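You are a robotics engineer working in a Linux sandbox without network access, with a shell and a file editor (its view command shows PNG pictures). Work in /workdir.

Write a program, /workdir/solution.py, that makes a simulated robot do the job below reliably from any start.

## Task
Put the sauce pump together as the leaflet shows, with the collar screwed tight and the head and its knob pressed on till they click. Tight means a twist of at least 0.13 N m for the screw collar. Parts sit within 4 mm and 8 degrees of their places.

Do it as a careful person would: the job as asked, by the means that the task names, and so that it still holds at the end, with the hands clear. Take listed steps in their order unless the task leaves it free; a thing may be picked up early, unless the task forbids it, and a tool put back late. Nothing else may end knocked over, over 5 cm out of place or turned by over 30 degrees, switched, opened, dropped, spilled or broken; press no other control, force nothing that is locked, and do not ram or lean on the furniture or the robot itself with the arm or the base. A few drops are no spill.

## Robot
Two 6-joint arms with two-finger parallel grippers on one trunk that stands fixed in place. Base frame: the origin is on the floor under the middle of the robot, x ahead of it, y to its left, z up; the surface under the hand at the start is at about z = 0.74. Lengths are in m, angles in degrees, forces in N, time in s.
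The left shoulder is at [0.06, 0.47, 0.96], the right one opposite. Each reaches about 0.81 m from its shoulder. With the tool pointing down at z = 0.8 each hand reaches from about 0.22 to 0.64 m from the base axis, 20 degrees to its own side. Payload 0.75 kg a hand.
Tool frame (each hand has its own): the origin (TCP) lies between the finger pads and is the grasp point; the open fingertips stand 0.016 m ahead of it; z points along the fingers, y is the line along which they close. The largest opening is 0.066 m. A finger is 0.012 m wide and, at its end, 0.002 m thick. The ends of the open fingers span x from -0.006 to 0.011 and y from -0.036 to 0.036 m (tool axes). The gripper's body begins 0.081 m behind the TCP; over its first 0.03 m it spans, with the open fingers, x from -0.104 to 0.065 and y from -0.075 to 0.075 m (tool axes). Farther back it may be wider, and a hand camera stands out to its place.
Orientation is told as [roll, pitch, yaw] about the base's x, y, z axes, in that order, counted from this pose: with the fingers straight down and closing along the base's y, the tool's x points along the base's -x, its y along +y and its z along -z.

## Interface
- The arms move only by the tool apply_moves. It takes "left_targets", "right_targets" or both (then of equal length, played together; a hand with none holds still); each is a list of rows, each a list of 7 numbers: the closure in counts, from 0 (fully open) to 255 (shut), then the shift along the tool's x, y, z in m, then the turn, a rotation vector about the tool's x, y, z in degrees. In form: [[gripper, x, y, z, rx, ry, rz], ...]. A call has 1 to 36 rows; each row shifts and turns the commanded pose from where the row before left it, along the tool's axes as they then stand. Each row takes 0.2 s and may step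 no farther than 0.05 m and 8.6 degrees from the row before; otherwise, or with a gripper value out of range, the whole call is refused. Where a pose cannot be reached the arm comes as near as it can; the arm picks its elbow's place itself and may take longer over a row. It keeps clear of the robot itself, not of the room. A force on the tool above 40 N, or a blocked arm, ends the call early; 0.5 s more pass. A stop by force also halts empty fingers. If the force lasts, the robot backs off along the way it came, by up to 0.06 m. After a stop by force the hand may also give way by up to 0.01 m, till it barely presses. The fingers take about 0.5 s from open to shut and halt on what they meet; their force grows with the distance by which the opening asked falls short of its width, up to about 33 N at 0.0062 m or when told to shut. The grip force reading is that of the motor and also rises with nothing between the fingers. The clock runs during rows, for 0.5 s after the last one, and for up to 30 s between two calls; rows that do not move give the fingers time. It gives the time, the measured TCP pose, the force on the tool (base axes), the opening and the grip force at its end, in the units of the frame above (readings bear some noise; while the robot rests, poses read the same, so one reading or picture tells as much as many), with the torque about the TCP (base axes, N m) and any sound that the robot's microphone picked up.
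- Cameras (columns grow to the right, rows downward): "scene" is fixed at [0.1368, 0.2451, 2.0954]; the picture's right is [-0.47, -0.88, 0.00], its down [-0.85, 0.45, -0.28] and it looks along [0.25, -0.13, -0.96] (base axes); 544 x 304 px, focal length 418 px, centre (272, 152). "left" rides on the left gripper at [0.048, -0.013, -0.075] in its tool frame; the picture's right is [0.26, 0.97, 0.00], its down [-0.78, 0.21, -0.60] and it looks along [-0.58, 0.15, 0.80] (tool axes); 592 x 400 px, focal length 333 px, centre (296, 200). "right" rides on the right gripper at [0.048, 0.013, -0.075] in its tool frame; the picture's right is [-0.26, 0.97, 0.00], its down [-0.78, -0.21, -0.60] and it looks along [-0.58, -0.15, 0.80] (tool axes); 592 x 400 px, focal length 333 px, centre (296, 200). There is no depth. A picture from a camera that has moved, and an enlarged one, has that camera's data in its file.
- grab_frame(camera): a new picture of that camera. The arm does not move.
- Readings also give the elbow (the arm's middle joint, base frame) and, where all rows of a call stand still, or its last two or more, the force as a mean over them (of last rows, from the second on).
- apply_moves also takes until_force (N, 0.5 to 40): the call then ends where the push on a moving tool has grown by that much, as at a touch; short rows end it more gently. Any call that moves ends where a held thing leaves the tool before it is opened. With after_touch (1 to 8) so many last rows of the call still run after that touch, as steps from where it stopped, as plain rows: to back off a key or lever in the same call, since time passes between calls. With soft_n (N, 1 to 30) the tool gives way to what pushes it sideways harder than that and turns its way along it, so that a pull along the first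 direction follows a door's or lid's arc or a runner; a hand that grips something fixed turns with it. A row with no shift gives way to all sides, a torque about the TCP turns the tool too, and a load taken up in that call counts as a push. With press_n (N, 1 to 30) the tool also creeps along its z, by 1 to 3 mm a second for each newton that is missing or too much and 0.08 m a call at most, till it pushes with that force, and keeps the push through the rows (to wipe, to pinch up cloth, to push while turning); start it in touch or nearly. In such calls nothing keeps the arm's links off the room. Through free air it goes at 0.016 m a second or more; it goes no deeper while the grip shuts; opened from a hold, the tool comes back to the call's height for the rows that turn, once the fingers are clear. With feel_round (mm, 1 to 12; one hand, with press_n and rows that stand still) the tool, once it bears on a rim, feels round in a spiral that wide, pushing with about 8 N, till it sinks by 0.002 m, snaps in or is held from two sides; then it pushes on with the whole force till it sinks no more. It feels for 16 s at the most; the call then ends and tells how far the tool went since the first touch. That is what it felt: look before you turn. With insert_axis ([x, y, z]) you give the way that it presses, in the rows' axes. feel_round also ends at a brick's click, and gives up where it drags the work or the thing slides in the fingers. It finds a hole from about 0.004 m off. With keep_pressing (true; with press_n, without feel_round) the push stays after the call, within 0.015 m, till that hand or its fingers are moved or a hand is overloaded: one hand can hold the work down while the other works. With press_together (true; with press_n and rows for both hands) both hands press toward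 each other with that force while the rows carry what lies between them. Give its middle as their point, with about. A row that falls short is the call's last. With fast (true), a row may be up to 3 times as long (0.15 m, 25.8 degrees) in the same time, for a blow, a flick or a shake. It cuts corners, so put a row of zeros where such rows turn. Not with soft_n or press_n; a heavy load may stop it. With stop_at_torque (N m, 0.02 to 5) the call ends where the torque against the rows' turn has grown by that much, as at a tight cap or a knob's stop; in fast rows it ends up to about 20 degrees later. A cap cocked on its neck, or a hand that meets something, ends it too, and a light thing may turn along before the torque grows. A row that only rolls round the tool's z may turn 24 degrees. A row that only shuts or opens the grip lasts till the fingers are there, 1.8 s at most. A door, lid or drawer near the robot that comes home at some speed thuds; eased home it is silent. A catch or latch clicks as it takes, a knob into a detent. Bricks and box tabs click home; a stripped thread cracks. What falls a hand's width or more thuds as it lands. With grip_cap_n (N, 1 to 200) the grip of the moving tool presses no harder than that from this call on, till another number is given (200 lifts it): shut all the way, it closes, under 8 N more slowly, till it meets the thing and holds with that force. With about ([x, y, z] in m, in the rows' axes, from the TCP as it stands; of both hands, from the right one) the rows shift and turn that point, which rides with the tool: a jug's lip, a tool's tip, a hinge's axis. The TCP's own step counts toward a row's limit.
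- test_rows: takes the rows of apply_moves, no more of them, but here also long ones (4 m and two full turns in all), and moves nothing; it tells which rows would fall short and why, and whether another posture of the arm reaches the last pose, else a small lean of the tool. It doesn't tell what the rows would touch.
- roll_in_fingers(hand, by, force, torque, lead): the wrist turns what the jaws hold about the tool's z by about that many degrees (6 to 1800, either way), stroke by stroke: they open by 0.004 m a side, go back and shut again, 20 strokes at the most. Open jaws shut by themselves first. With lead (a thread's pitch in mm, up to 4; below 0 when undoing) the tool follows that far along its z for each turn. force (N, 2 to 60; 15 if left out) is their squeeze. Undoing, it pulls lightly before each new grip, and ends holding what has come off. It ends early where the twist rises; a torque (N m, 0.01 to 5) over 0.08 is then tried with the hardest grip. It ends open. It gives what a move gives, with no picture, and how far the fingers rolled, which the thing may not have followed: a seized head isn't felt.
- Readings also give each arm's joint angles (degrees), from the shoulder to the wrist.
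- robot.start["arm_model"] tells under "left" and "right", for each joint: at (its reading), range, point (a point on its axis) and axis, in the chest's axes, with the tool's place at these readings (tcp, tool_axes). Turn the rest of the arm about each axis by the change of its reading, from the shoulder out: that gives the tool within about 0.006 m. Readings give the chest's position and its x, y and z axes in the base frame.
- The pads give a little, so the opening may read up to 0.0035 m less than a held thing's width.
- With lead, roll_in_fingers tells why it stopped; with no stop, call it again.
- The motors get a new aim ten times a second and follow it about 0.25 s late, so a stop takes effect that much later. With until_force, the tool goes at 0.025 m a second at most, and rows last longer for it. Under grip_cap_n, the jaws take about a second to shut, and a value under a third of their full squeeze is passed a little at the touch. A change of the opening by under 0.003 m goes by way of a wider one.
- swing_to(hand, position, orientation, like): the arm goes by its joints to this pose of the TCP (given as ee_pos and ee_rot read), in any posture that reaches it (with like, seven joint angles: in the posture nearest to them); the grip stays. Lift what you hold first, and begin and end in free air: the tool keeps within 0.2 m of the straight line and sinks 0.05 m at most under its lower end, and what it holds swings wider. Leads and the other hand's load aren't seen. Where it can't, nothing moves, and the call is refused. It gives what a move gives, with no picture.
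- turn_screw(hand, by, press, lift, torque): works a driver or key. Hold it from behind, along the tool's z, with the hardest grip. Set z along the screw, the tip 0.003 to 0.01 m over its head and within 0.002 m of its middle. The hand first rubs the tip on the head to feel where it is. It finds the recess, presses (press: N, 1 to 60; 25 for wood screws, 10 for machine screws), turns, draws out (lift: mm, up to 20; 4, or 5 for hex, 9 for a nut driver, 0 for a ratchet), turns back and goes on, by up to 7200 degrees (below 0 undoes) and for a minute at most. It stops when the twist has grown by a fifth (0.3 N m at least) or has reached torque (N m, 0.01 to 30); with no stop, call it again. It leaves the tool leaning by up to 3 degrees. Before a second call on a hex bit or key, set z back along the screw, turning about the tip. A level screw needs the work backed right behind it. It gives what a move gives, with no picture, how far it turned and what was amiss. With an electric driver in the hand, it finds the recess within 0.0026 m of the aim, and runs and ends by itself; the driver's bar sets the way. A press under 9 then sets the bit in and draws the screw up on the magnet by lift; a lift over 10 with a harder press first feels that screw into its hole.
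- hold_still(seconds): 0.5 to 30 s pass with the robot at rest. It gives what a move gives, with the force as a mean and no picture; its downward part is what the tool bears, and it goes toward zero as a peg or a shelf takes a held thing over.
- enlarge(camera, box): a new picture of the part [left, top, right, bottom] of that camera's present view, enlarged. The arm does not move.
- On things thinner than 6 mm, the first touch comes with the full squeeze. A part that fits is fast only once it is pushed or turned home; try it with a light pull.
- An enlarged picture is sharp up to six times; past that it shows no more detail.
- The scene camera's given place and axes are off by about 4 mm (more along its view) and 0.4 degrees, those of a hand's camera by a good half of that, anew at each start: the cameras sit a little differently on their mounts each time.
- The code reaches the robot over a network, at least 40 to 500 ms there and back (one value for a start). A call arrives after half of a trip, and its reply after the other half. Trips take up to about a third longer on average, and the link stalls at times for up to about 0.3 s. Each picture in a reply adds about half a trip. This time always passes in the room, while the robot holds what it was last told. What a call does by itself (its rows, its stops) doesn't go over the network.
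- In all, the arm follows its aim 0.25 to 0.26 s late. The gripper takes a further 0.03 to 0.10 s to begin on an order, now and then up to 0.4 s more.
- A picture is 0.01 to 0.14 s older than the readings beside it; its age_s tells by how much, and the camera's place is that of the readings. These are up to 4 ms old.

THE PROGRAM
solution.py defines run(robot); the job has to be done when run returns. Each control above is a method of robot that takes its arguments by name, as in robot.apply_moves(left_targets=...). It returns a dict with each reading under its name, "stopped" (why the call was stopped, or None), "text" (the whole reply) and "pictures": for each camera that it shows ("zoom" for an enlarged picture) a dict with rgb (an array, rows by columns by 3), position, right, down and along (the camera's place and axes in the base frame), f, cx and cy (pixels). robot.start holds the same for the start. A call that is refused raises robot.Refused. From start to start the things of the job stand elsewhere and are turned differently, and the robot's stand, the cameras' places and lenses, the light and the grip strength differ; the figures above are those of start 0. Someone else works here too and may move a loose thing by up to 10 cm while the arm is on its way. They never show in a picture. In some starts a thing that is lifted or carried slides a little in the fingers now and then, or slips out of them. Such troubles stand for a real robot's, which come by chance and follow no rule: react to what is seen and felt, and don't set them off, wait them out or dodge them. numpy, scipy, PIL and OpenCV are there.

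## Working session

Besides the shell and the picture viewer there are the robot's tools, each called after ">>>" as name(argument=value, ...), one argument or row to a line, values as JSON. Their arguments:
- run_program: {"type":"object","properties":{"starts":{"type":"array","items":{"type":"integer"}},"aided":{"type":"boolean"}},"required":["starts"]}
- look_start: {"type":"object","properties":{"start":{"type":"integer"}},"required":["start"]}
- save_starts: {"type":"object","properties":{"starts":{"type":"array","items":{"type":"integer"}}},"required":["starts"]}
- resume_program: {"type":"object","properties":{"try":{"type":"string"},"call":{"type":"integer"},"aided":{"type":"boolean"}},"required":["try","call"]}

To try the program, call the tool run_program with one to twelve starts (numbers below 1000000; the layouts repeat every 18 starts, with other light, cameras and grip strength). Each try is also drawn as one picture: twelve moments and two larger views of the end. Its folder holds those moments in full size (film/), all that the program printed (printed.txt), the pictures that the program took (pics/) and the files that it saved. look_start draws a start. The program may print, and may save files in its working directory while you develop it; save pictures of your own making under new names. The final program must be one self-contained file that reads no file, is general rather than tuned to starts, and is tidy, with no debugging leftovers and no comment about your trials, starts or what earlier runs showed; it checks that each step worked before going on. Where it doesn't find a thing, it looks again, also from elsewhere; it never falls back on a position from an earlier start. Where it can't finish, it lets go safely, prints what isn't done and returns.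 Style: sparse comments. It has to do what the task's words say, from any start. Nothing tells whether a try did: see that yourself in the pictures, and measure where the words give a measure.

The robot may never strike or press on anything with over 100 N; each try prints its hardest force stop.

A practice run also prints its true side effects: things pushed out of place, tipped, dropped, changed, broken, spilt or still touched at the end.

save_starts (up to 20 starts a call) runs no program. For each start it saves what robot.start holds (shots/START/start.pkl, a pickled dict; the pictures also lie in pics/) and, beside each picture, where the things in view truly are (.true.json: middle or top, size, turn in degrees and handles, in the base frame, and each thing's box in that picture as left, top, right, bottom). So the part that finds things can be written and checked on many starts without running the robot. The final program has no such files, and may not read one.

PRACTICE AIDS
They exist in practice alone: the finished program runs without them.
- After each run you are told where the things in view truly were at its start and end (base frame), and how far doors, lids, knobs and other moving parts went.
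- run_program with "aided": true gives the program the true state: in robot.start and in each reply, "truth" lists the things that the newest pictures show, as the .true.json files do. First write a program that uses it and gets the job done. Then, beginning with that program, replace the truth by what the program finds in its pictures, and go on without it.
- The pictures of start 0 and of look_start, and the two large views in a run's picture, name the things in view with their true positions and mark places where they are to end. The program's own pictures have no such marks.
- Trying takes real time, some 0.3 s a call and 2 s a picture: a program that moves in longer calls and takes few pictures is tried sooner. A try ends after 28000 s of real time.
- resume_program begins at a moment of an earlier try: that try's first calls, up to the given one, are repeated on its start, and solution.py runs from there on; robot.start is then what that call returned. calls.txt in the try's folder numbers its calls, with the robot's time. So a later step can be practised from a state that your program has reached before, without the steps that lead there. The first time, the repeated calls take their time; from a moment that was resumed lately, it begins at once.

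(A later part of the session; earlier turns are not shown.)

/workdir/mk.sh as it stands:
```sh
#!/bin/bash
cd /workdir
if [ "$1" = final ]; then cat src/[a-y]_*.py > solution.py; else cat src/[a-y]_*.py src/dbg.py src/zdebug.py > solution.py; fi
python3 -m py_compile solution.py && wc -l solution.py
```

```bash
cd /workdir && sed -n 1,400p src/g_job.py
```

```text
# ---------------------------------------------------------------- the job

ORDER = ("barrel", "ball", "spring", "plunger", "collar", "head", "knob")
INSIDE = ("ball", "spring")
CLICKING = ("head", "knob")
TIGHT = 0.091
LINE_UP = 0.0055
ATTEMPTS = 6
DETOURS = sorted(product((0, 7, 14, 28), (0, 0.05, 0.12), (0, 0.05, 0.12)), key=lambda k: k[0] + 200 * (k[1] + k[2]))


def label_turn(before, after):
    """How far the crock has turned clockwise between two maps of its ink."""
    shared, turn = max(((before & np.roll(after, (up, k), (0, 1))).sum(), k / 2) for k in range(-16, 40) for up in range(-3, 4))
    if shared < 0.45 * min(before.sum(), after.sum()) + 40:
        raise Trouble("the crock's label does not show")
    return turn


class Job:
    def __init__(self, robot):
        self.robot = robot
        self.arms = [Arm(robot, "left"), Arm(robot, "right")]
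        self.table = self.planner = self.things = None
        self.watcher, self.posts = self.arms[0], []
        self.offered = {}

    # ---- getting about

    def other(self, arm):
        return self.arms[arm is self.arms[0]]

    def room(self, arm, hands=()):
        other = self.other(arm)
        return Room(self.table, [*self.things.values()] + ([other.carried()] if other.held else []), [other.hand(), *hands])

    def travel(self, arm, q):
        """Goes to the joints q by the lowest path that keeps clear."""
        if not allowed(q):
            raise Trouble("the %s arm does not reach" % arm.name)
        room, best = self.room(arm), NO_WAY
        for detour in DETOURS:
            path = arm.sweep(q, *detour)
            hands = [Hand(arm.side, *arm.pose(k), arm.gap) for k in path]
            clear, P = np.array([room.clearance(hand, arm.held) for hand in hands]), np.array([hand.p for hand in hands])
            need = np.minimum(clear[0] + 0.3 * norm(P - P[0]), clear[-1] + 0.3 * norm(P - P[-1])).clip(max=0.035)
            best = min(best, ((need - clear).max(), path), key=first)
            if best[0] < 0.008:
                break
        stop = arm.follow([*best[1][1:], q])
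        self.other(arm).read(arm.reply)
        arm.must(stop)

    def park(self, arm):
        if arm.aim is None:
            arm.swing(PARK)
        if abs(arm.q - arm.home).max() < 4:
            return
        if self.table is None:
            arm.swing(arm.home)
        else:
            self.travel(arm, arm.home)

    def outlooks(self, arm, scene, points, hiding, fars, tilts, turns, hands=()):
        """Postures whose picture takes in the scene and shows the points, the best first: cost, joints, line of sight."""
        room, found, target = self.room(arm, hands), [], (scene.min(0) + scene.max(0)) / 2
        for far, tilt, turn in product(fars, tilts, turns):
            q = arm.viewpoint(target, far, tilt, turn, 0.45)
            if q is not None and room.clearance(Hand(arm.side, *arm.pose(q), OPENING)) > 0.035:
                eye = arm.camera(q)[0]
                shown = unhidden(points, eye, hiding)
                for hand in (self.other(arm).hand(), *hands):
                    shown &= ~hand.hides(points, eye, 0.002)
                cost = 0.2 * posture_cost(q) + 8 - 5 * shown.mean() - 3 * arm.covers(q, scene).mean()
                found.append((cost + 6 * abs(far - fars[0]) + abs(tilt - tilts[0]) / 40 + abs(turn - turns[0]) / 200,
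                              q, target - eye))
        if not found:
            raise Trouble("the %s arm finds no place to look from" % arm.name)
        return sorted(found, key=first)

    # ---- looking round

    def overview(self):
        """The fixed camera's picture, with the work area pieced together from enlargements."""
        for arm in self.arms:
            self.park(arm)
        whole = self.robot.grab_frame(camera="scene")["pictures"]["scene"]
        gain = colour_gain(whole["rgb"])
        if self.table is None:
            board = None if gain is None else find_board(View(whole, gain))
            if board is None:
                raise Trouble("the board is not in sight")
            self.table = Table(board)
            self.things, self.planner = self.table.things, Planner(self.table, self.arms)
        size = np.array(whole["rgb"].shape[1::-1])
        tile = size // 4
        area = np.array(list(product(np.linspace(-0.27, 0.17, 12), np.linspace(-0.42, 0.4, 20), (0.74, 0.8))))
        u = np.clip(View(whole, 1).project(area + np.append(self.table.board[:2], 0)), 0, size - 1)
        low = u.min(0).astype(int)
        rgb = cv2.resize(whole["rgb"], None, fx=4, fy=4)
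        for x, y in np.minimum(low + np.unique((u - low) // tile, axis=0).astype(int) * tile, size - tile).tolist():
            area = [x, y, x + int(tile[0]), y + int(tile[1])]
            zoom = self.robot.enlarge(camera="scene", box=area)["pictures"]["zoom"]["rgb"]
            rgb[4 * y:4 * area[3], 4 * x:4 * area[2]] = cv2.resize(zoom, (4 * tile).tolist())
        view = View(dict(whole, rgb=rgb, **{k: 4 * whole[k] for k in ("f", "cx", "cy")}), 1 if gain is None else gain)
        true_up(view, self.table.board)
        return view

    def survey(self):
        """Finds the crock and all loose parts from above."""
        view, table = self.overview(), self.table
        table.find_bare(view)
        lost = {}
        for name in ("crock", "knob", "ball", "collar", "barrel", "plunger", "head", "spring"):
            if name in table.stack[1:] or any(arm.held and arm.held.name == name for arm in self.arms):
                continue
            merit = table.confirm([view], [self.things[name]])[0] if name in self.things else 0
            if merit > 0.5:
                table.blank(view, self.things[name])
            else:
                lost[name] = max(1.1 * merit, 0.4)
        for name, bar in lost.items():
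            for seated in table.stack[1:]:
                if seated in self.things:
                    table.blank(view, self.things[seated])
            merit, thing = table.search(view, name, table.spots())
            if merit > bar:
                table.note(thing)
                table.blank(view, thing)

    def hunt(self, name):
        """Looks for a part with the hands' cameras, all over the table."""
        for arm in self.arms:
            self.park(self.other(arm))
            for x, y in ((-0.2, 0.3), (0.06, 0.3), (0.08, 0.08), (-0.18, 0.08)):
                spot = np.append(self.table.board[:2] + [x, y * arm.side], BOARD_Z)[None]
                self.travel(arm, self.outlooks(arm, spot, spot, [], (0.4, 0.33), (0, -10, 10, 20), (0, -25, 25))[0][1])
                view = arm.look()
                for known in self.table.others(name):
                    if known.name != "spring" and known.shape.pieces[0].colour in ("pale", "chrome"):
                        self.table.blank(view, known)
                merit, thing = self.table.search(view, name, spot + grid(0.16, 0.08, np.eye(3)[:2]))
                if merit > 0.5:
                    return self.table.note(thing)
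        raise Trouble("the %s is nowhere to be seen" % name)

    def calibrate(self, arm):
        """Shows the arm's camera the board and the crock from several sides."""
        board, crock, views = np.append(self.table.board[:2], BOARD_Z), self.things.get("crock"), []
        middle = crock.middle if crock else board + 0.05 * UP
        self.park(self.other(arm))
        arm.grip = 0
        for target, far, tilt, turn in ((board + [-0.12, 0.3 * arm.side, 0], 0.33, 0, -10),
                                        (board + [0.12, 0.28 * arm.side, 0], 0.35, 15, 10),
                                        (middle, 0.32, 25, -45), (middle, 0.27, 30, -10),
                                        (middle, 0.32, 25, 40), (middle, 0.45, 20, 5)):
            postures = [arm.viewpoint(target, far, tilt + more, turn) for more in range(0, 33, 8)]
            postures = [q for q in postures if q is not None and arm.pose(q)[0][2] > 0.92]
            if postures:
                self.travel(arm, postures[0])
                views.append(arm.look())
                if len(views) == 2:
                    arm.fingers(0.02, 3)
                    narrow = arm.look()
                    arm.grip = 0
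        misses = calibrate(arm, views, self.table.board, crock), find_fingers(arm, [views[1], narrow])
        arm.read(arm.reply)
        if max(misses) > 1.5:
            raise Trouble("the %s arm could not be calibrated" % arm.name)
        arm.calibrated = crock is not None

    def sight(self, arm, name, earlier=()):
        """Updates a loose part's pose from a new picture. Returns the pictures that show it there."""
        table, thing = self.table, self.things[name]
        view = arm.look(thing.middle, 0.06 + 2 * thing.shape.size)
        if earlier:
            view.doubt = np.zeros(6)
        merit, found = table.confirm([view], [thing] + table.leanings(table.best_shift(view, thing, 0.012, 0.002)[1]))
        if merit < 0.4:
            view, earlier = arm.look(), ()
            merit, found = table.search(view, name, thing.middle + grid(0.08, 0.08, np.eye(3)[:2]))
            if merit < 0.45:
                table.mistaken.append((name, self.things.pop(name).middle))
                raise Trouble("the %s is not where it was" % name)
        elif earlier and norm(found.middle - thing.middle) < 0.008:
            merit, found = table.confirm([*earlier, view], [thing] + table.leanings(found))
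        else:
            earlier = ()
        self.things[name] = found
        return [*earlier, view]

    # ---- picking up

    def pick(self, name):
        """Takes the part up. Returns the arm and the pose to set it down in, or None if it can go to its seat."""
        if name not in self.things:
            self.hunt(name)
        looker, views = None, ()
        for _ in range(7):
            arm, held, R, goal = self.planner.plan(self.things[name])
            self.park(self.other(arm))
            before, room = self.things[name], self.planner.room(name)
            if looker is not arm:
                looker, arm.grip = arm, 0
                points = before.at(before.shape.cloud[::5])
                self.travel(arm, self.outlooks(arm, points, points, self.table.others(name), (0.26, 0.32),
                                               (8, 0, 16, 26, 36), (-12, 12, -36, 36))[0][1])
                views = self.sight(arm, name)
                continue
            arm.grip = closure(open_gap(name))
            self.travel(arm, arm.solve(room.tool_for(before, held, R)[0] - 0.05 * R[:, 2] + 0.01 * UP, R))
            views = self.sight(arm, name, views[-1:])
            thing = self.things[name]
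            if norm(thing.middle - before.middle) < 0.006 and thing.turn_from(before) < 6:
                self.planner.failed.append((name, arm, R))
                self.grasp(arm, thing, room.tool_for(thing, held, R)[0], R)
                self.planner.failed.pop()
                return arm, goal
        raise Trouble("the %s does not stay put" % name)

    def close_on(self, arm, name, p, R):
        arm.line(p + 0.012 * UP, R)
        arm.stroke(p, R)
        arm.settle(p, tol=0.001)
        arm.fingers(0, 4, grip_cap_n=200)
        if not -0.0048 < arm.gap - GRIPS[name][2] < 0.002:
            raise Trouble("the fingers closed to %.0f mm on the %s" % (1000 * arm.gap, name))

    def grasp(self, arm, thing, p, R):
        self.close_on(arm, thing.name, p, R)
        arm.carry(self.things.pop(thing.name))
        point, axis = arm.held.at(pinch(arm.held)), arm.held.axis
        arm.held = arm.held.moved([0, -point[1], 0], rot(np.cross(axis, unit(axis * [1, 0, 1]))), point)
        self.lift(arm)

    def lift(self, arm):
        """Raises the hand till what it holds is free."""
        rise = 0.05
        if arm.held and norm((arm.carried().p - self.things["crock"].p)[:2]) < 0.04:
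            top = max(thing.top[2] for name, thing in self.things.items() if name in self.table.stack)
            rise = max(top + HOVER - arm.carried().p[2], 0.005)
        arm.line(arm.p + rise * UP, step=0.008)

    # ---- setting down

    def scene(self, thing):
        """What to take in of the pump and a part over or on it."""
        return np.r_[thing.at(thing.shape.corners[::7]), self.things["crock"].top + around(0.04, -0.026, np.arange(6))]

    def watch(self, thing, q):
        if abs(q - self.watcher.q).max() > 4:
            self.travel(self.watcher, q)
        scene = self.scene(thing)
        middle = (scene.min(0) + scene.max(0)) / 2
        view = self.watcher.look(middle, 2.1 * norm(scene - middle).max())
        view.hands.append(self.other(self.watcher).hand())
        return view

    def watch_twice(self, thing):
        return [self.watch(thing, q) for q in sorted(self.posts, key=lambda q: abs(q - self.watcher.q).max())]

    def watch_posts(self, thing, points):
        self.watcher.grip = 0
        return self.outlooks(self.watcher, self.scene(thing), points, [], (0.25, 0.3, 0.36, 0.42), (28, 20, 12, 36),
                             (0, -15, 15, -30, 30, -45, 45))

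    def find_crock(self, views, others=()):
        known = self.things["crock"]
        shifted = self.table.best_shift(views[0], known, 0.024, 0.002)[1]
        built = [self.things[n] for n in self.table.stack[1:] if n in self.things]
        finds = [fit(views, [(crock, crock.top, [2, 2, 0.3, 0.1, 0.1, 0])],
                     [*others] + [thing.moved(crock.p - known.p) for thing in built], (0.004, 0.002, 0.001))
                 for crock in (known, shifted)]
        (crock,), (share,) = max(finds, key=lambda find: find[1][0])
        if share < 0.35:
            raise Trouble("the crock is not where it was")
        self.table.note(crock)

    def find_in_hand(self, arm, views):
        """Finds the held part, which may have slid or turned between the fingers."""
        name = arm.held.name
        thing, pivot = arm.carried(), arm.carried().at(pinch(arm.held))
        shifts, guesses = grid(0.014, 0.002, arm.R.T[::2]), []
        for turn in range(-30, 31, 5) if name != "ball" else (0,):
            turned = thing.moved(0, rot(arm.R[:, 1] * np.radians(turn)), pivot)
            score = sum(scan(view, turned, shifts) for view in views) - 3 * norm(shifts) - abs(turn) / 500
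            guesses.append((score.max(), turned.moved(shifts[score.argmax()])))
        guesses = [guess for _, guess in sorted(guesses, key=first, reverse=True)[:4]]
        kept, slid = (self.table.confirm(views, poses, [3, 3, 3, 3, 3, 3 * (name == "head")]) for poses in ([thing], guesses))
        merit, found = slid if slid[0] > 1.06 * kept[0] else kept
        if merit < 0.25:
            raise Trouble("the %s does not show in the fingers" % name)
        arm.carry(found)

    def measure(self, arm, views):
        """Fits the held part and what it goes on to the watcher's pictures and one from the hand that holds it."""
        views = views + [arm.look()]
        self.find_in_hand(arm, views)
        held, crock, target = arm.carried(), self.things["crock"], self.things[SEATS[arm.held.name][0]]
        loose = [(held, held.middle, [2, 2, 2, 2, 2, 2 * (held.name == "head")]), (crock, crock.top, [0.5, 0.5, 0.2, 0.1, 0.1, 0])]
        if target is not crock:
            lean = 0.3 if target.name == "barrel" else 1
            loose.append((target, target.top, [1, 1, 0.7, lean, lean, 2 * (target.name == "head")]))
        rest = [self.things[n] for n in self.table.stack[1:] if n in self.things and n != target.name]
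        held, *fixed = fit(views, loose, rest)[0]
        arm.carry(held)
        self.things.update({thing.name: thing for thing in fixed})

    def install(self, arm):
        """Lines the held part up over its seat, watched by the other hand, lowers it and lets go."""
        name, self.watcher = arm.held.name, self.other(arm)
        mouth, R = self.things[SEATS[name][0]].top, self.planner.seating(arm, arm.held)[2]
        self.travel(arm, arm.solve(mouth + (HOVER + 0.02) * UP - R @ arm.held.p, R))
        self.offered.setdefault(name, 0)
        arm.line(mouth + HOVER * UP - R @ arm.held.p, R)
        arm.rest()
        load = arm.carried()
        points = np.r_[load.at(load.shape.cloud[load.shape.cloud[:, 2] < 0.015][::2]), mouth + around(0.012, 0, np.arange(40))]
        posts = self.watch_posts(load, points)
        pair = min(product(posts[:50], repeat=2), key=lambda k: k[0][0] + k[1][0] - min(angle(k[0][2], k[1][2]), 55) / 25)
        self.posts = [q for _, q, _ in pair]
        views = self.watch_twice(load)
        self.find_crock(views, [load])
        self.measure(arm, views)
        for _ in range(3):
            R = self.line_up(arm, R)
            if name == "ball" or self.enter(arm):
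                self.lower(arm, R)
                return self.let_go(arm)
            arm.line(arm.p + 0.014 * UP)
        raise Trouble("the %s does not go in" % name)

    def line_up(self, arm, R):
        """Brings the part upright to just over the mouth. Returns the tool's axes that hold it so."""
        name = arm.held.name
        tol = {"ball": 0.002, "collar": 0.0012}.get(name, 0.0005)
        for k in range(6):
            mouth, load = self.things[SEATS[name][0]].top, arm.carried()
            aim = mouth - arm.drift(mouth, LINE_UP)
            if name != "ball":
                R = frame(R @ arm.held.axis).T @ R
            miss = load.p - aim
            level = abs(miss[2]) < 0.003 and (name == "ball" or angle(load.axis, UP) < 2)
            if k == 0:
                arm.line(aim + 0.008 * UP - R @ arm.held.p, R)
            if k == 0 or not level or norm(miss[:2]) > 0.004:
                arm.stroke(aim, R, arm.held.p)
            arm.settle(aim, arm.held.p, tol)
            if k and level and norm(miss[:2]) < tol + 0.001:
                break
            self.measure(arm, self.watch_twice(arm.carried()))
        return R

    def enter(self, arm):
        """Dips the part into the mouth. Returns whether it went in."""
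        name, arm.sounds = arm.held.name, ""
        level = self.things[SEATS[name][0]].top[2] - (0.003 if name in CLICKING else 0.007)
        for _ in range(3):
            arm.dip(arm.carried().p[2] - level + 0.003)
            if arm.carried().p[2] < level:
                return True
        return False

    def lower(self, arm, R):
        """Takes the part down to its seat, with no more force than it needs."""
        name = arm.held.name
        mouth, seat = self.things[SEATS[name][0]].top, self.planner.seat(name).p
        if name == "ball":
            return
        if name == "collar":
            return self.lower_collar(arm, R)
        if name != "barrel":
            seat[:2] = mouth[:2]
        if name in CLICKING:
            for force in (0, 2, 4, 7, 10, 14, 18):
                if "snap" not in arm.sounds:
                    seat[2] = np.clip(arm.carried().p[2] - 0.001, seat[2] - 0.004, seat[2])
                    arm.line(seat - R @ arm.held.p, R, 0.005, force=-force * UP)
            if "snap" not in arm.sounds:
                raise Trouble("the %s does not click" % name)
            return
        for force in (0, 2, 4, 7):
            if arm.carried().p[2] - seat[2] > (0.0015 if name == "barrel" else 0.004):
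                arm.line(seat - 0.001 * UP - R @ arm.held.p, R, 0.005, force=-force * UP)
        if arm.carried().p[2] - seat[2] > 0.009:
            raise Trouble("the %s is stuck above its seat" % name)

    def lower_collar(self, arm, R):
        """The collar fits the neck closely, so it is lined up once more just above it."""
        for _ in range(3):
            R = frame(R @ arm.held.axis).T @ R
            arm.line(self.planner.seat("collar").p + 0.019 * UP - R @ arm.held.p, R, 0.005)
            self.measure(arm, self.watch_twice(arm.carried()))
            neck = self.things["crock"].top
            arm.settle(neck - arm.drift(neck, 0.008), arm.held.p)
            for _ in range(2):
                arm.dip(arm.carried().p[2] - self.planner.seat("collar").p[2] + 0.001)
                if arm.carried().p[2] - self.planner.seat("collar").p[2] < 0.0025:
```

```bash
cd /workdir && sed -n 400,780p src/g_job.py; cat runs/052_start104/dbg.txt | tail -20
```

```text
                if arm.carried().p[2] - self.planner.seat("collar").p[2] < 0.0025:
                    return

    def let_go(self, arm):
        thing = arm.carried()
        arm.rest()
        arm.fingers(open_gap(thing.name), 3)
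        arm.held, self.things[thing.name] = None, thing
        self.back_off(arm)

    def back_off(self, arm):
        arm.line(arm.p + 0.03 * UP - 0.015 * arm.R[:, 2])
        arm.line(arm.p + 0.02 * UP - 0.05 * arm.R[:, 2], step=0.025)

    def peer(self):
        """A picture straight down the barrel."""
        mouth, best = self.things["barrel"].top, NO_WAY
        rim = mouth + around(0.016, 0, np.arange(6))
        for arm in self.arms:
            room = self.room(arm)
            for turn, tilt, roll in product(range(-45, 46, 15), range(20, 61, 5), range(90, 271, 15)):
                R = tilted(arm.facing(mouth) + turn, tilt) @ spin(2, roll)
                p = mouth + 0.15 * UP - R @ arm.mount_p
                q = arm.solve(p, R)
                cost = posture_cost(q) + (arm is self.watcher)
                if cost < best[0] and arm.covers(q, rim).all() and room.clearance(Hand(arm.side, p, R, OPENING)) > 0.03:
                    best = cost, arm, q
        _, arm, q = best
        if arm is None:
            raise Trouble("no hand can look into the barrel")
        arm.grip = 0
        self.travel(arm, q)
        return arm.look(mouth, 0.05)

    def inside(self, name):
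        """Whether the ball's colour or the spring's bright top turn shows down the barrel."""
        view, barrel = self.peer(), self.things["barrel"]
        barrel = self.table.confirm([view], [barrel], [2, 2, 0.3, 0.1, 0.1, 0])[1]
        thing = Thing(name, barrel.p + (HOME[name] - HOME["barrel"]) * UP)
        if name == "ball":
            merit = scan(view, thing, grid(0.002, 0.001, np.eye(3)[:2])).max()
            return merit > 0.3
        radii, level = np.linspace(-0.003, 0.003, 13)[:, None], view.rgb.mean(2)
        ring, lip = (np.median(view.at(level, view.project(top + around(r + radii, 0, np.arange(40)))).max(0))
                     for top, r in ((thing.top, 0.0101), (barrel.top, 0.0147)))
        return ring > 0.85 * lip

    def seated(self, name):
        """Looks for a part on the pump, from another side each time. Returns whether it sits in its place."""
        seat = Thing(name, self.things["crock"].p + HOME[name] * UP, spin(2, self.planner.front))
        guesses = [self.things.pop(name)] if name in self.things else []
        posts = self.watch_posts(seat, seat.at(seat.shape.cloud[::4]))
        side = 0.01 if self.offered[name] % 2 else -0.03
        view = self.watch(seat, min(posts, key=lambda k: k[0] + side * min(abs(k[1] - self.watcher.q).max(), 50))[1])
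        self.find_crock([view], [seat])
        seat.p = self.things["crock"].p + HOME[name] * UP
        if guesses:
            seat.R = frame(guesses[0].axis).T @ guesses[0].R
        guesses += [seat.moved(k * 0.003 * UP) for k in range(-2, 7)]
        if name == "collar":
            guesses += [Thing(name, seat.p + 0.005 * UP, frame(UP + around(0.12, 0, k))) for k in range(6)]
        merit, thing = self.table.confirm([view], guesses, [0.7, 0.7, 3, 1, 1, 8 * (name == "head")])
        if merit < 0.3:
            return False
        self.things[name] = thing
        return thing.p[2] - seat.p[2] < 0.003

    def inspect(self, name):
        """Whether a part that has left the fingers over the pump is in its place."""
        if name in self.things and norm((self.things[name].p - self.things["crock"].p)[:2]) > 0.04:
            return False
        for _ in range(2):
            self.offered[name] += 1
            if name in INSIDE:
                self.things.pop(name, None)
            if self.inside(name) if name in INSIDE else self.seated(name):
                return True
        if name not in self.things:
            self.survey()
        return False

    def set_down(self, arm, goal):
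        name = arm.held.name
        cost, goal, R = self.planner.room(name).handle(arm, arm.held, alike(goal))
        if cost == np.inf:
            raise Trouble("the %s can't be set down as it is held" % name)
        self.travel(arm, arm.solve(goal.p + 0.04 * UP - R @ arm.held.p, R))
        self.find_in_hand(arm, [arm.look()])
        if name != "ball":
            R = rot(np.cross(R @ arm.held.axis, goal.axis)) @ R
        arm.line(goal.p + 0.012 * UP - R @ arm.held.p, R)
        arm.stroke(goal.p + 0.004 * UP, R, arm.held.p)
        arm.dip(arm.carried().p[2] - goal.p[2] + 0.0015)
        self.let_go(arm)
        self.things[name] = self.table.settled(goal.moved(self.things[name].middle - goal.middle))

    def view_crock(self, arm):
        self.park(self.other(arm))
        arm.grip, points = 0, self.things["crock"].at(SHAPES["crock"].cloud[::9])
        self.travel(arm, self.outlooks(arm, points, points, [], (0.28, 0.34), (22, 12, 32), (0, -20, 20))[0][1])
        self.find_crock([arm.look()])

    def move_crock(self, goal):
        """Takes the crock's weight by its neck or its collar and draws it to the goal."""
        name = "collar" if "collar" in self.table.stack else "crock"
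        cost, arm, R = self.planner.lugging(name, goal)
        if cost == np.inf:
            raise Trouble("the crock can't be moved")
        self.view_crock(arm)
        crock, reach = self.things["crock"], GRIPS[name][0] * UP - GRIPS[name][1] * R[:, 2]
        self.travel(arm, arm.solve(self.things[name].p + reach - 0.05 * R[:, 2] + 0.02 * UP, R))
        self.close_on(arm, name, self.things[name].p + reach, R)
        start, R = arm.p, arm.R
        arm.line(start + 0.006 * UP, R, 0.003, force=10 * UP)
        arm.line(start + 0.006 * UP + goal - crock.p, R, 0.006, force=10 * UP)
        arm.line(start + goal - crock.p, R, 0.003)
        self.table.note(crock.moved(arm.p - start))
        arm.fingers(OPENING, 3)
        self.back_off(arm)
        self.view_crock(arm)
        if norm(self.things["crock"].p - goal) > 0.015:
            raise Trouble("the crock did not come along")

    # ---- screwing

    def wrench_path(self, arm, middle, tilt, azimuths):
        return [arm.solve(middle - GRIPS["collar"][1] * R[:, 2], R) for R in (tilted(a, tilt) for a in azimuths)]

    def widest_turn(self):
        """The arm, the lean and the range of headings with which the collar can be turned farthest in one stroke."""
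        room, middle, best = self.planner.room("collar", True), self.things["collar"].at(GRIPS["collar"][0] * UP), NO_WAY
        for arm, tilt in product(self.arms, range(30, 56, 5)):
            azimuths = arm.facing(middle) + np.arange(60, -61, -3)
            costs = np.array([[posture_cost(q) for q in self.wrench_path(arm, middle + dz * UP, tilt, azimuths)]
                              for dz in (-0.012, 0.015)]).max(0)
            for k in np.nonzero(costs < np.inf)[0]:
                costs[k] += max(1 - room.clearance(Hand(arm.side, middle - 0.01 * UP, tilted(azimuths[k], tilt), OPENING))
                                / 0.008, 0) * 20
            for i, n in product(range(len(costs)), range(8, 30)):
                if i + n < len(costs):
                    best = min(best, (costs[i:i + n + 1].max() / 3 + 90 / n, arm, (tilt, azimuths[i], azimuths[i + n])), key=first)
        if best[0] == np.inf:
            raise Trouble("no arm can turn the collar")
        return best[1], *best[2]

    def twist(self, arm, middle, tilt, start, end, **options):
        """Turns the gripped collar from one heading to another, pressing on it. Returns the moment against that."""
        path = self.wrench_path(arm, middle - 0.0005 * UP, tilt, np.linspace(start, end, int((start - end) / 2.6) + 2)[1:])
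        stop = arm.play(arm.lead(path, -4 * UP), **options)
        if stop and "torque" not in stop:
            arm.must(stop)
        return arm.reply[arm.name + "_moment"][2]

    def tighten(self, arm, middle, tilt, end, idle, signs):
        """A stroke in short steps. Returns whether the collar holds against the hand, step after step.

        The signs of that are a moment well above the idle one, and the crock turning along, which takes 0.3 N m."""
        inks = [self.lettering(self.other(arm))]
        while heading(arm.R[:, 2]) - end > 3 and len(inks) < 20:
            now, grip = heading(arm.R[:, 2]), 6 if len(inks) < 3 else 10
            twist = self.twist(arm, middle, tilt, now, max(now - 7, end), stop_at_torque=0.5, grip_cap_n=grip) - idle
            inks.append(self.lettering(self.other(arm)))
            dragged = label_turn(inks[-3:][0], inks[-1]) > 3
            signs.append(sum([twist > 0.14, twist > 0.34, dragged]))
            if dragged or sum(signs[-6:]) > 2:
                break
        return sum(signs[-6:]) > 2

    def screw(self):
        """Turns the collar down stroke by stroke till it is tight, while the other hand watches the crock."""
        arm, tilt, start, end = self.widest_turn()
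        arm.grip, R, point = 0, tilted(start, tilt), GRIPS["collar"][0] * UP
        middle, back = self.things["collar"].at(point), np.linspace((start + end) / 2, start, 8)
        hands = [Hand(arm.side, middle, tilted(azimuth, tilt), OPENING) for azimuth in np.linspace(start, end, 5)]
        self.face_crock(self.other(arm), 25 * arm.side, hands)
        S = tilted(back[0], tilt)
        self.travel(arm, arm.solve(middle + 0.04 * UP - 0.03 * S[:, 2], S))
        idle, signs = [0.1], []
        for _ in range(int(1400 / (start - end))):
            path = arm.straight(middle + 0.015 * UP - GRIPS["collar"][1] * arm.R[:, 2], arm.R, 0.008)
            path += self.wrench_path(arm, middle + 0.015 * UP, tilt, back)
            arm.must(arm.follow(path + path[-1:]))
            middle, high = self.find_collar(arm)
            arm.line(middle - GRIPS["collar"][1] * R[:, 2], R, 0.005)
            arm.fingers(0, 2, grip_cap_n=6)
            if abs(arm.gap - 0.056) > 0.004:
                raise Trouble("the fingers closed to %.0f mm on the collar" % (1000 * arm.gap))
            if high > 0.0015:
                idle.append(self.twist(arm, middle, tilt, start, end, stop_at_torque=0.2))
            tight = high <= 0.0015 and self.tighten(arm, middle, tilt, end, max(np.median(idle), 0.1), signs)
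            arm.rest()
            arm.fingers(OPENING, 2)
            if tight:
                return self.back_off(arm)
            back = np.linspace(heading(arm.R[:, 2]), start, int((start - end) / 7) + 2)
        raise Trouble("the collar does not tighten")

    def find_collar(self, arm):
        """The collar's grip point as the hand over it sees it, and how far it has still to go down."""
        view, collar, point = arm.look(), self.things["collar"], GRIPS["collar"][0] * UP
        view.doubt = np.zeros(6)
        guesses = [Thing("collar", collar.p + dz * UP) for dz in (0, -0.003, -0.006)]
        merit, found = self.table.confirm([view], guesses, [2, 2, 1.5, 2, 2, 0])
        if merit < 0.3:
            raise Trouble("the collar is not where it was")
        self.table.note(self.things["crock"].moved((found.at(point) - collar.at(point)) * [1, 1, 0]))
        self.things["collar"] = Thing("collar", found.at(point) - point)
        return found.at(point), found.p[2] - self.things["crock"].p[2] - TIGHT

    # ---- the spout

    def lettering(self, arm):
        """Where the hand's camera shows ink on the crock's wall, by height and by half degree of heading."""
        view = arm.look(self.things["crock"].middle - 0.01 * UP, 0.17)
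        view.hands.append(self.other(arm).hand())
        self.find_crock([view])
        foot, (turn, z) = self.things["crock"].p, np.meshgrid(np.arange(0, 360, 0.5), np.arange(0.016, 0.058, 0.001))
        r, g, _ = cv2.split(view.at(view.rgb, view.project(foot + around(0.06, z, np.radians(turn)))) + 1)
        plain = [cv2.morphologyEx(channel, cv2.MORPH_CLOSE, np.ones((1, 15), np.uint8)) for channel in (r, g)]
        return (g < 0.88 * plain[1]) & (r / plain[0] > 1.03 * g / plain[1]) & (abs(wrap(turn - heading(view.p - foot))) < 58)

    def face_crock(self, arm, bearing, hands=()):
        """Takes a hand to the front of the pump, so far off to one side."""
        crock = self.things["crock"]
        self.park(self.other(arm))
        arm.grip = 0
        label = crock.p + around(0.061, 0.035, np.radians(self.planner.front + np.arange(-35, 36, 5)))
        scene = np.r_[label, crock.top + around(0.07, 0.1, np.arange(6))]
        spots = self.outlooks(arm, scene, label, [], (0.3, 0.36), (22, 12, 32), range(45, -20, -10), hands)
        self.travel(arm, min(spots, key=lambda k: k[0] + abs(wrap(heading(-k[2]) - self.planner.front - bearing)) / 15)[1])

    def find_front(self):
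        """The crock's front is the middle of its lettering."""
        for bearing in (0, -20, 20):
            self.face_crock(self.arms[0], bearing)
            ink = np.nonzero(self.lettering(self.arms[0]))[1] / 2
            ends = np.percentile(ink, [0.5, 99.5]) if len(ink) > 200 else (0, 0)
            if 56 < ends[1] - ends[0] < 70:
                self.planner.front = np.mean(ends)
                return
        raise Trouble("the crock's label does not show")

    def spout_error(self):
        views, way = [], heading(self.things["head"].R[:, 0])
        for bearing in (30, 0):
            self.face_crock(self.arms[0], bearing)
            views.append(self.arms[0].look(self.things["crock"].top, 0.26))
            self.find_crock(views[-1:])
        for span in (45, 180):
            turned = [Thing("head", self.things["crock"].p + HOME["head"] * UP, spin(2, way + yaw)) for yaw in range(-span, span, 3)]
            merit, found = self.table.confirm(views, turned, [0.7, 0.7, 1, 0.5, 0.5, 3])
            if merit > 0.5:
                break
        if merit < 0.35:
            raise Trouble("the head does not show")
        self.things["head"] = found
        return wrap(self.planner.front - heading(found.R[:, 0]))

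    def aim_spout(self):
        """Swings the spout to the front by closing the fingers on it where it should be."""
        swing = beyond = 0
        for k in range(6):
            error, head = self.spout_error(), self.things["head"]
            if abs(error) < 2.5 + 0.4 * k:
                return
            beyond = beyond + 0.7 * error if 0 < swing * np.sign(error) < 24 else 0  # The hand gives way a little.
            swing = np.clip(error + beyond, -24, 24)
            way = heading(head.R[:, 0]) + swing
            point = head.p + around(0.052, 0.021, np.radians(way))
            arm, R = min(((arm, tilted(way + 180, tilt)) for arm in self.arms for tilt in range(20, 50, 5)),
                         key=lambda k: sum(posture_cost(k[0].solve(point + dz * UP, k[1])) for dz in (0, 0.06)))
            self.park(self.other(arm))
            p = point - 0.008 * R[:, 2]
            self.travel(arm, arm.solve(p + 0.05 * UP, R))
            arm.line(p + 0.012 * UP, R)
            arm.stroke(p, R)
            arm.settle(p, tol=0.001)
            for gap in (0.05, 0.035, 0.022, 0.01):
                arm.fingers(gap, 1)
            arm.fingers(0.04, 2)
            self.back_off(arm)
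        raise Trouble("the spout does not stay at the front")

    # ---- the whole

    def withdraw(self):
        """Gets both hands clear after a step has failed, keeping hold of a part that is still in the fingers."""
        for arm in self.arms:
            if arm.slipped():
                arm.held = None
            if arm.aim is not None and self.table and abs(arm.q - arm.home).max() > 4:
                if not arm.held and arm.grip:
                    arm.fingers(min(arm.gap + 0.02, OPENING), 3)
                if arm.held or self.room(arm).clearance(arm.hand()) < 0.03 or arm.p[2] < 0.8:
                    self.lift(arm)

    def persist(self, step, *args):
        for k in range(ATTEMPTS):
            try:
                if k:
                    self.withdraw()
                    self.survey()
                return step(*args)
            except Exception as trouble:
                print("trouble:", trouble)
        raise Trouble("no success in %d attempts" % ATTEMPTS)

    def prepare(self):
        if "crock" not in (self.things or {}):
            self.survey()
        for name in ("crock", *ORDER):
            for arm in self.arms:
                if not arm.calibrated:
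                    self.calibrate(arm)
            if name not in self.things:
                self.hunt(name)

    def holder(self):
        return next((arm for arm in self.arms if arm.held), None)

    def uncover(self, name):
        """Fetches a part that is out of reach behind the crock, which is set aside for that and put back."""
        berth = self.planner.berth(self.things[name]) if name in self.things else None
        if berth is not None:
            self.planner.reserved = self.planner.reserved or [self.things["crock"]]
            self.move_crock(berth)
        if self.planner.reserved:
            arm, goal = (self.holder(), None) if self.holder() else self.pick(name)
            self.set_down(arm, goal or self.planner.wayside(arm))
            self.move_crock(self.planner.reserved[0].p)
            self.planner.reserved = []
            if "collar" in self.table.stack:
                self.find_front()

    def fit_part(self, name):
        for _ in range(7):
            if not self.holder() and name in self.offered and self.inspect(name):
                return self.table.stack.append(name)
            self.uncover(name)
            arm, goal = (self.holder(), None) if self.holder() else self.pick(name)
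            goal = goal or self.planner.onward(arm)
            if goal:
                self.set_down(arm, goal)
            else:
                self.install(arm)
        raise Trouble("the %s does not stay in its place" % name)

    def steps(self):
        fetching, fitting = ([("fit the " + name, step, name) for name in ORDER] for step in (self.uncover, self.fit_part))
        return [("find the things", self.prepare), *fetching, *fitting[:5], ("screw the collar tight", self.screw),
                ("find the crock's front", self.find_front), *fitting[5:], ("turn the spout to the front", self.aim_spout)]

    def clear_away(self):
        """Sets down what is still held and parks both hands."""
        self.withdraw()
        for arm in self.arms:
            if arm.held:
                self.park(self.other(arm))
                self.set_down(arm, self.planner.wayside(arm))
        for arm in self.arms:
            self.park(arm)


def run(robot):
    job = Job(robot)
    steps = job.steps()
    try:
        while steps:
            job.persist(*steps[0][1:])
            steps.pop(0)
    except Trouble:
        print("not done:", ", ".join(dict.fromkeys(step[0] for step in steps)))
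    try:
        job.persist(job.clear_away)
    except Trouble:
        print("not done: park the hands")
[5 p2]  spout -15.6 0.59 err(4.5 -2.4 -0.9) tilt 0/1 yaw -175/-175
[21 p4]  spout 0.7 0.58 err(4.6 -3.2 -1.0) tilt 1/1 yaw 169/169
END calls 21 pics 4 real 52 cpu 8
```

```bash
cd /workdir && grep -nE "front|spout|tight|stroke" runs/049_start104/dbg.txt | tail -30 | cut -c1-220; cat mkres.py; cat src/zdebug.py
```

```text
61:[262 p75]  stroke 0.75 high 8.3 m 0.08 [0.505, 0.01] -90.0 171.0
62:[269 p76]  stroke 0.77 high 7.6 m 0.05 [0.505, 0.01] -90.0 82.0
63:[276 p77]  stroke 0.76 high 6.9 m 0.10 [0.505, 0.01] -90.0 -7.0
64:[283 p78]  stroke 0.77 high 5.8 m 0.12 [0.505, 0.01] -90.0 -97.0
65:[290 p79]  stroke 0.74 high 4.8 m 0.11 [0.504, 0.01] -90.0 173.0
66:[297 p80]  stroke 0.77 high 3.8 m 0.08 [0.504, 0.01] -90.0 83.0
67:[304 p81]  stroke 0.76 high 2.8 m 0.13 [0.504, 0.01] -90.0 -7.0
68:[311 p82]  stroke 0.77 high 1.7 m 0.11 [0.504, 0.01] -90.0 -97.0
69:[339 p94]  stroke 0.77 high 1.0 m 0.08[2.5] 0.11[2.5] 0.11[0.0] 0.09[0.0] 0.09[0.0] 0.07[0.5] 0.01[0.0] 0.15[-1.0] 0.35[2.5] 0.50[8.5] [0.503, 0.008] -100.0 -156.0
70:[342 p95]  front 169.75 [138. 201.] -100.0 104.0 err(2.0 -2.1 -0.3) tilt 0/0
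98:[443 p124]  spout -8.9 0.59 err(3.7 -3.7 -1.5) tilt 1/1 yaw 179/178
99:[460 p126]  spout -8.4 0.61 err(4.2 -3.0 -1.8) tilt 1/1 yaw 178/178
100:[480 p128]  spout -5.8 0.60 err(4.4 -2.6 -1.8) tilt 1/1 yaw 176/175
101:[494 p130]  spout -5.8 0.61 err(4.3 -2.7 -1.6) tilt 1/1 yaw 176/175
102:[509 p132]  spout -5.7 0.61 err(3.4 -4.0 -1.5) tilt 1/1 yaw 175/175
103:[526 p134]  spout -5.1 0.60 err(4.4 -3.3 -1.7) tilt 1/1 yaw 175/175
104:trouble: the spout does not stay at the front
106:[549 p142]  spout -5.1 0.62 err(1.3 -3.3 -1.2) tilt 1/1 yaw 175/175
107:[563 p144]  spout -4.4 0.61 err(4.4 -2.9 -1.7) tilt 1/1 yaw 174/174
108:[577 p146]  spout -4.4 0.61 err(4.3 -2.8 -1.7) tilt 1/1 yaw 174/174
109:[593 p148]  spout -2.9 0.60 err(4.4 -2.9 -0.6) tilt 1/1 yaw 173/172
# usage: mkres.py RUN CALL experiment.py  -> solution.py that rebuilds the job's state and calls experiment(job)
import sys,pickle,base64,zlib,subprocess,numpy as np
run,call,exp=sys.argv[1],int(sys.argv[2]),sys.argv[3]
subprocess.run(['./mk.sh'],stdout=subprocess.DEVNULL)
V,S=pickle.load(open('runs/%s/state.pkl'%run,'rb')); sn=[s for s in S if s['call']<=call][-1]
st=pickle.load(open('shots/%s/start.pkl'%run.split('start')[1],'rb'))
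for p in st['pictures'].values(): p['rgb']=np.zeros_like(p['rgb'])
L=pickle.load(open('runs/%s/log.pkl'%run,'rb')); last=[r for n,k,r in L[:call] if 'left_ee_pos' in r][-1]
gains={v['arm']:v['gain'] for v in V.values()}
blob=base64.b64encode(zlib.compress(pickle.dumps((sn,st,last,gains)))).decode()
print('snapshot',sn['call'],sn['label'],sn['stack'])
open('solution.py','a').write('''
import base64,zlib
def plain_run(robot):
    sn,st,last,gains=pickle.loads(zlib.decompress(base64.b64decode(%r)))
    robot.start=st; j=Job(robot); t=j.table=Table(sn['board']); t.things.update({a[0]:Thing(*a) for a in sn['things']}); t.stack=sn['stack']
    j.things=t.things; j.planner=Planner(t,j.arms); j.planner.front=sn['front']; robot.truth=dict(sn['truth'])
    for a,s in zip(j.arms,sn['arms']):
        a.errors,a.mount_p,a.calibrated,a.gain=s['errors'],s['mount_p'],True,gains[a.name]; a.read(last); a.aim=a.q; a.adrift=True
        a.held=s['held'] and Thing(*s['held']); a.grip=255 if a.held else closure(a.gap)
    experiment(j)
'''%blob+open(exp).read())


import traceback
VIEWS,SNAPS={},[]
STOP=False; STRESS=set(); RNG=np.random.default_rng(); CAP=1300
def flat(t): return t and (t.name,t.p,t.R)
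def say(job,*a):
    print('[%d p%d]'%(len(job.robot.log),job.robot.pics),*a,flush=True)
    SNAPS.append(dict(call=len(job.robot.log),pics=job.robot.pics,label=a[0],things=[flat(t) for t in job.things.values()],stack=list(job.table.stack),board=job.table.board,front=job.planner.front,
        arms=[dict(p=k.p,R=k.R,q=k.q,gap=k.gap,held=flat(k.held),errors=k.errors,mount_p=k.mount_p) for k in job.arms],truth=dict(job.robot.truth)))
_look=Arm.look
def look(s,*a):
    v=_look(s,*a); VIEWS[s.robot.pics]=(v,s.gain,s.name); return v
Arm.look=look
def keep():
    pickle.dump(({i:dict(p=v.p,R=v.R,f=v.f,centre=v.centre,doubt=v.doubt,gain=g,arm=n,hands=[(1 if h.axes[:,1]@h.R[:,1]>0 else -1,h.p,h.R,h.gap,h.pieces) for h in v.hands]) for i,(v,g,n) in VIEWS.items()},SNAPS),open('state.pkl','wb'))
def tru(job,thing):
    t=job.robot.truth.get(thing.name)
    if t is None: return 'no truth'
    c=thing.middle+thing.R[:,0]*.033*(thing.name=='head')
    return 'err%s tilt %.0f/%.0f'%(mm(c-t['centre']),angle(thing.axis,UP),t['tilt'])+(' yaw %.0f/%.0f'%(heading(thing.R[:,0]),wrap(t['yaw']-90)) if thing.name=='head' else '')
def rel(job,a,b):
    T=job.robot.truth
    if a not in T or b not in T: return '?'
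    def c(n):
        t=T[n]; s=np.radians(t['yaw']-90); return np.array(t['centre'])-.033*(n=='head')*np.array([np.cos(s),np.sin(s),0])
    return mm(c(a)-c(b))+' t%.0f'%T[a]['tilt']
_lt=label_turn
def label_turn(a,b):
    t=_lt(a,b); Job.ms+='[%.1f]'%t; return t
import sys
FR={}
def spied(cls,name):
    fn=getattr(cls,name)
    def once(frame,event,arg):
        if event=='call' and frame.f_code is fn.__code__: FR[name]=frame; sys.setprofile(None)
    def w(*a,**k):
        sys.setprofile(once); return fn(*a,**k)
    setattr(cls,name,w)
def L(name,var,d=0): return FR[name].f_locals.get(var,d) if name in FR else d
for _n in 'travel calibrate sight find_crock find_in_hand install inside seated find_collar find_front spout_error'.split(): spied(Job,_n)
spied(Planner,'plan')
Plain=Job
class Job(Plain):
    def steps(s):
        return Plain.steps(s)[:1 if STOP else None]
    def hunt(s,name):
        try: Plain.hunt(s,name)
        finally: say(s,'HUNT',name,name in s.things and tru(s,s.things[name]))
    def overview(s):
        v=Plain.overview(s); s.nover=getattr(s,'nover',0)+1
        if s.nover<3: pickle.dump(dict(rgb=v.rgb.astype(np.float16),p=v.p,R=v.R,f=v.f,centre=v.centre,board=s.table.board),open('over%d.pkl'%s.nover,'wb'))
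        return v
    def survey(s):
        Plain.survey(s); say(s,'survey',' '.join(n[:3]+(mm(t.middle+t.R[:,0]*.033*(n=='head')-s.robot.truth[n]['centre'])+('T%.0f/%.0f'%(angle(t.axis,UP),s.robot.truth[n]['tilt']))*bool(max(angle(t.axis,UP),s.robot.truth[n]['tilt']*(n!='ball'))>9) if n in s.robot.truth else mm(t.middle)) for n,t in s.things.items()))
    def calibrate(s,arm):
        v=Plain.calibrate(s,arm); say(s,'cal',arm.name,np.round(L('calibrate','misses'),2),np.round(arm.errors[:6],1)); return v
    def travel(s,arm,q):
        Plain.travel(s,arm,q)
        if L('travel','best')[0]>.008: say(s,'  LACK %.0f'%(L('travel','best')[0]*1000))
    def sight(s,arm,name,earlier=()):
        v=Plain.sight(s,arm,name,earlier); say(s,' sight',name,arm.name,len(v),'%.2f'%L('sight','merit'),tru(s,s.things[name])); return v
    def grasp(s,arm,thing,p,R):
        Plain.grasp(s,arm,thing,p,R); say(s,' grasp',thing.name,'tilt %.0f cost %.1f gap %.1f'%(angle(arm.held.axis,-UP),L('plan','cost'),arm.gap*1000),np.round(arm.q))
    def find_in_hand(s,arm,views):
        b=arm.held; Plain.find_in_hand(s,arm,views); say(s,'  in hand',np.round([L('find_in_hand','kept')[0],L('find_in_hand','slid')[0]],2),mm(arm.held.middle-b.middle),'%.1f'%arm.held.turn_from(b))
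    def measure(s,arm,views):
        Plain.measure(s,arm,views); n=arm.held.name; on=SEATS[n][0]
        say(s,' measure','tip',mm(arm.carried().p-s.things[on].top),'mid',mm(arm.carried().middle-s.things[on].middle),'t%.1f'%angle(arm.carried().axis,UP),'true',rel(s,n,on))
    def enter(s,arm):
        top=s.things[SEATS[arm.held.name][0]].top; a=arm.carried().p-top; r=Plain.enter(s,arm); say(s,' enter',r,mm(a),mm(arm.carried().p-top),arm.sounds); return r
    def lower(s,arm,R):
        try: Plain.lower(s,arm,R)
        finally: say(s,' lowered',arm.held.name,mm(arm.carried().p-s.planner.seat(arm.held.name).p),arm.reply[arm.name+'_wrist_force'],arm.sounds,'sep %.0f'%angle(L('install','pair')[0][2],L('install','pair')[1][2]))
    def inside(s,name):
        r=Plain.inside(s,name); say(s,'CHECK',name,r,'%.2f'%(L('inside','merit') or L('inside','ring')/L('inside','lip',1)),'true',rel(s,name,'crock')); return r
    def seated(s,name):
        r=None
        try: r=Plain.seated(s,name); return r
        finally: say(s,'CHECK',name,r,np.round(L('seated','merit'),2),'high %.1f'%((L('seated','thing').p[2]-L('seated','seat').p[2])*1000 if L('seated','thing') else 0),'true',rel(s,name,'crock'),'crock %.2f'%L('find_crock','share'),tru(s,s.things['crock']))
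    ms=''
    def twist(s,arm,*a,**k):
        r=Plain.twist(s,arm,*a,**k); Job.ms+=' %.2f'%r+'!'*arm.adrift; return r
    def find_collar(s,arm):
        s.stroked(arm); r=Plain.find_collar(s,arm); Job.ms='%.2f high %.1f m'%(L('find_collar','merit'),r[1]*1000); return r
    def screw(s):
        try: Plain.screw(s)
        finally: s.stroked(None)
    def set_down(s,arm,goal):
        Plain.set_down(s,arm,goal); say(s,' set down',goal.name,goal.p,'lean %.0f'%angle(goal.axis,UP))
    def move_crock(s,goal):
        try: Plain.move_crock(s,goal)
        finally: say(s,' moved crock',goal,s.things['crock'].p,tru(s,s.things['crock']),s.robot.truth.get('crock',{}).get('yaw'))
    def install(s,arm):
        n=arm.held.name
        if n in STRESS:
            STRESS.remove(n); follow=arm.follow
            def dropping(path,force=None):
                del arm.follow
                k=max(int(len(path)*RNG.uniform(.35,.8)),1); follow(path[:k]); arm.grip=0; follow(path[k:k+3] or path[-1:]); say(s,'DROP',n,arm.p); arm.fingers(0,4); raise Trouble('dropped')
            arm.follow=dropping
        Plain.install(s,arm)
    def widest_turn(s):
        r=Plain.widest_turn(s); say(s,' turn',r[0].name,np.round(r[1:])); return r
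    def stroked(s,arm):
        T=s.robot.truth
        if Job.ms: say(s,' stroke',Job.ms,*([T['crock']['centre'][:2],T['crock']['yaw'],wrap(T['collar']['yaw']-T['crock']['yaw'])] if 'collar' in T else [])); Job.ms=''
    def find_front(s):
        try: Plain.find_front(s)
        finally: say(s,' front',s.planner.front,np.round(L('find_front','ends')),s.robot.truth.get('crock',{}).get('yaw'),s.robot.truth.get('collar',{}).get('yaw'),tru(s,s.things['crock']))
    def spout_error(s):
        e=Plain.spout_error(s); say(s,' spout %.1f %.2f'%(e,L('spout_error','merit')),tru(s,s.things['head'])); return e
plain_run=run
def run(robot):
    robot=Logged(robot); t0=_time.time(); c0=_time.process_time()
    try: plain_run(robot)
    except Exception: print(traceback.format_exc())
    finally:
        robot.save(); keep(); print('END calls',len(robot.log),'pics',robot.pics,'real %.0f cpu %.0f'%(_time.time()-t0,_time.process_time()-c0))
```

```bash
cd /workdir && ./mk.sh && grep -n "^STOP" solution.py
```

```text
2204 solution.py
2090:STOP=False; STRESS=set(); RNG=np.random.default_rng(); CAP=1300
```

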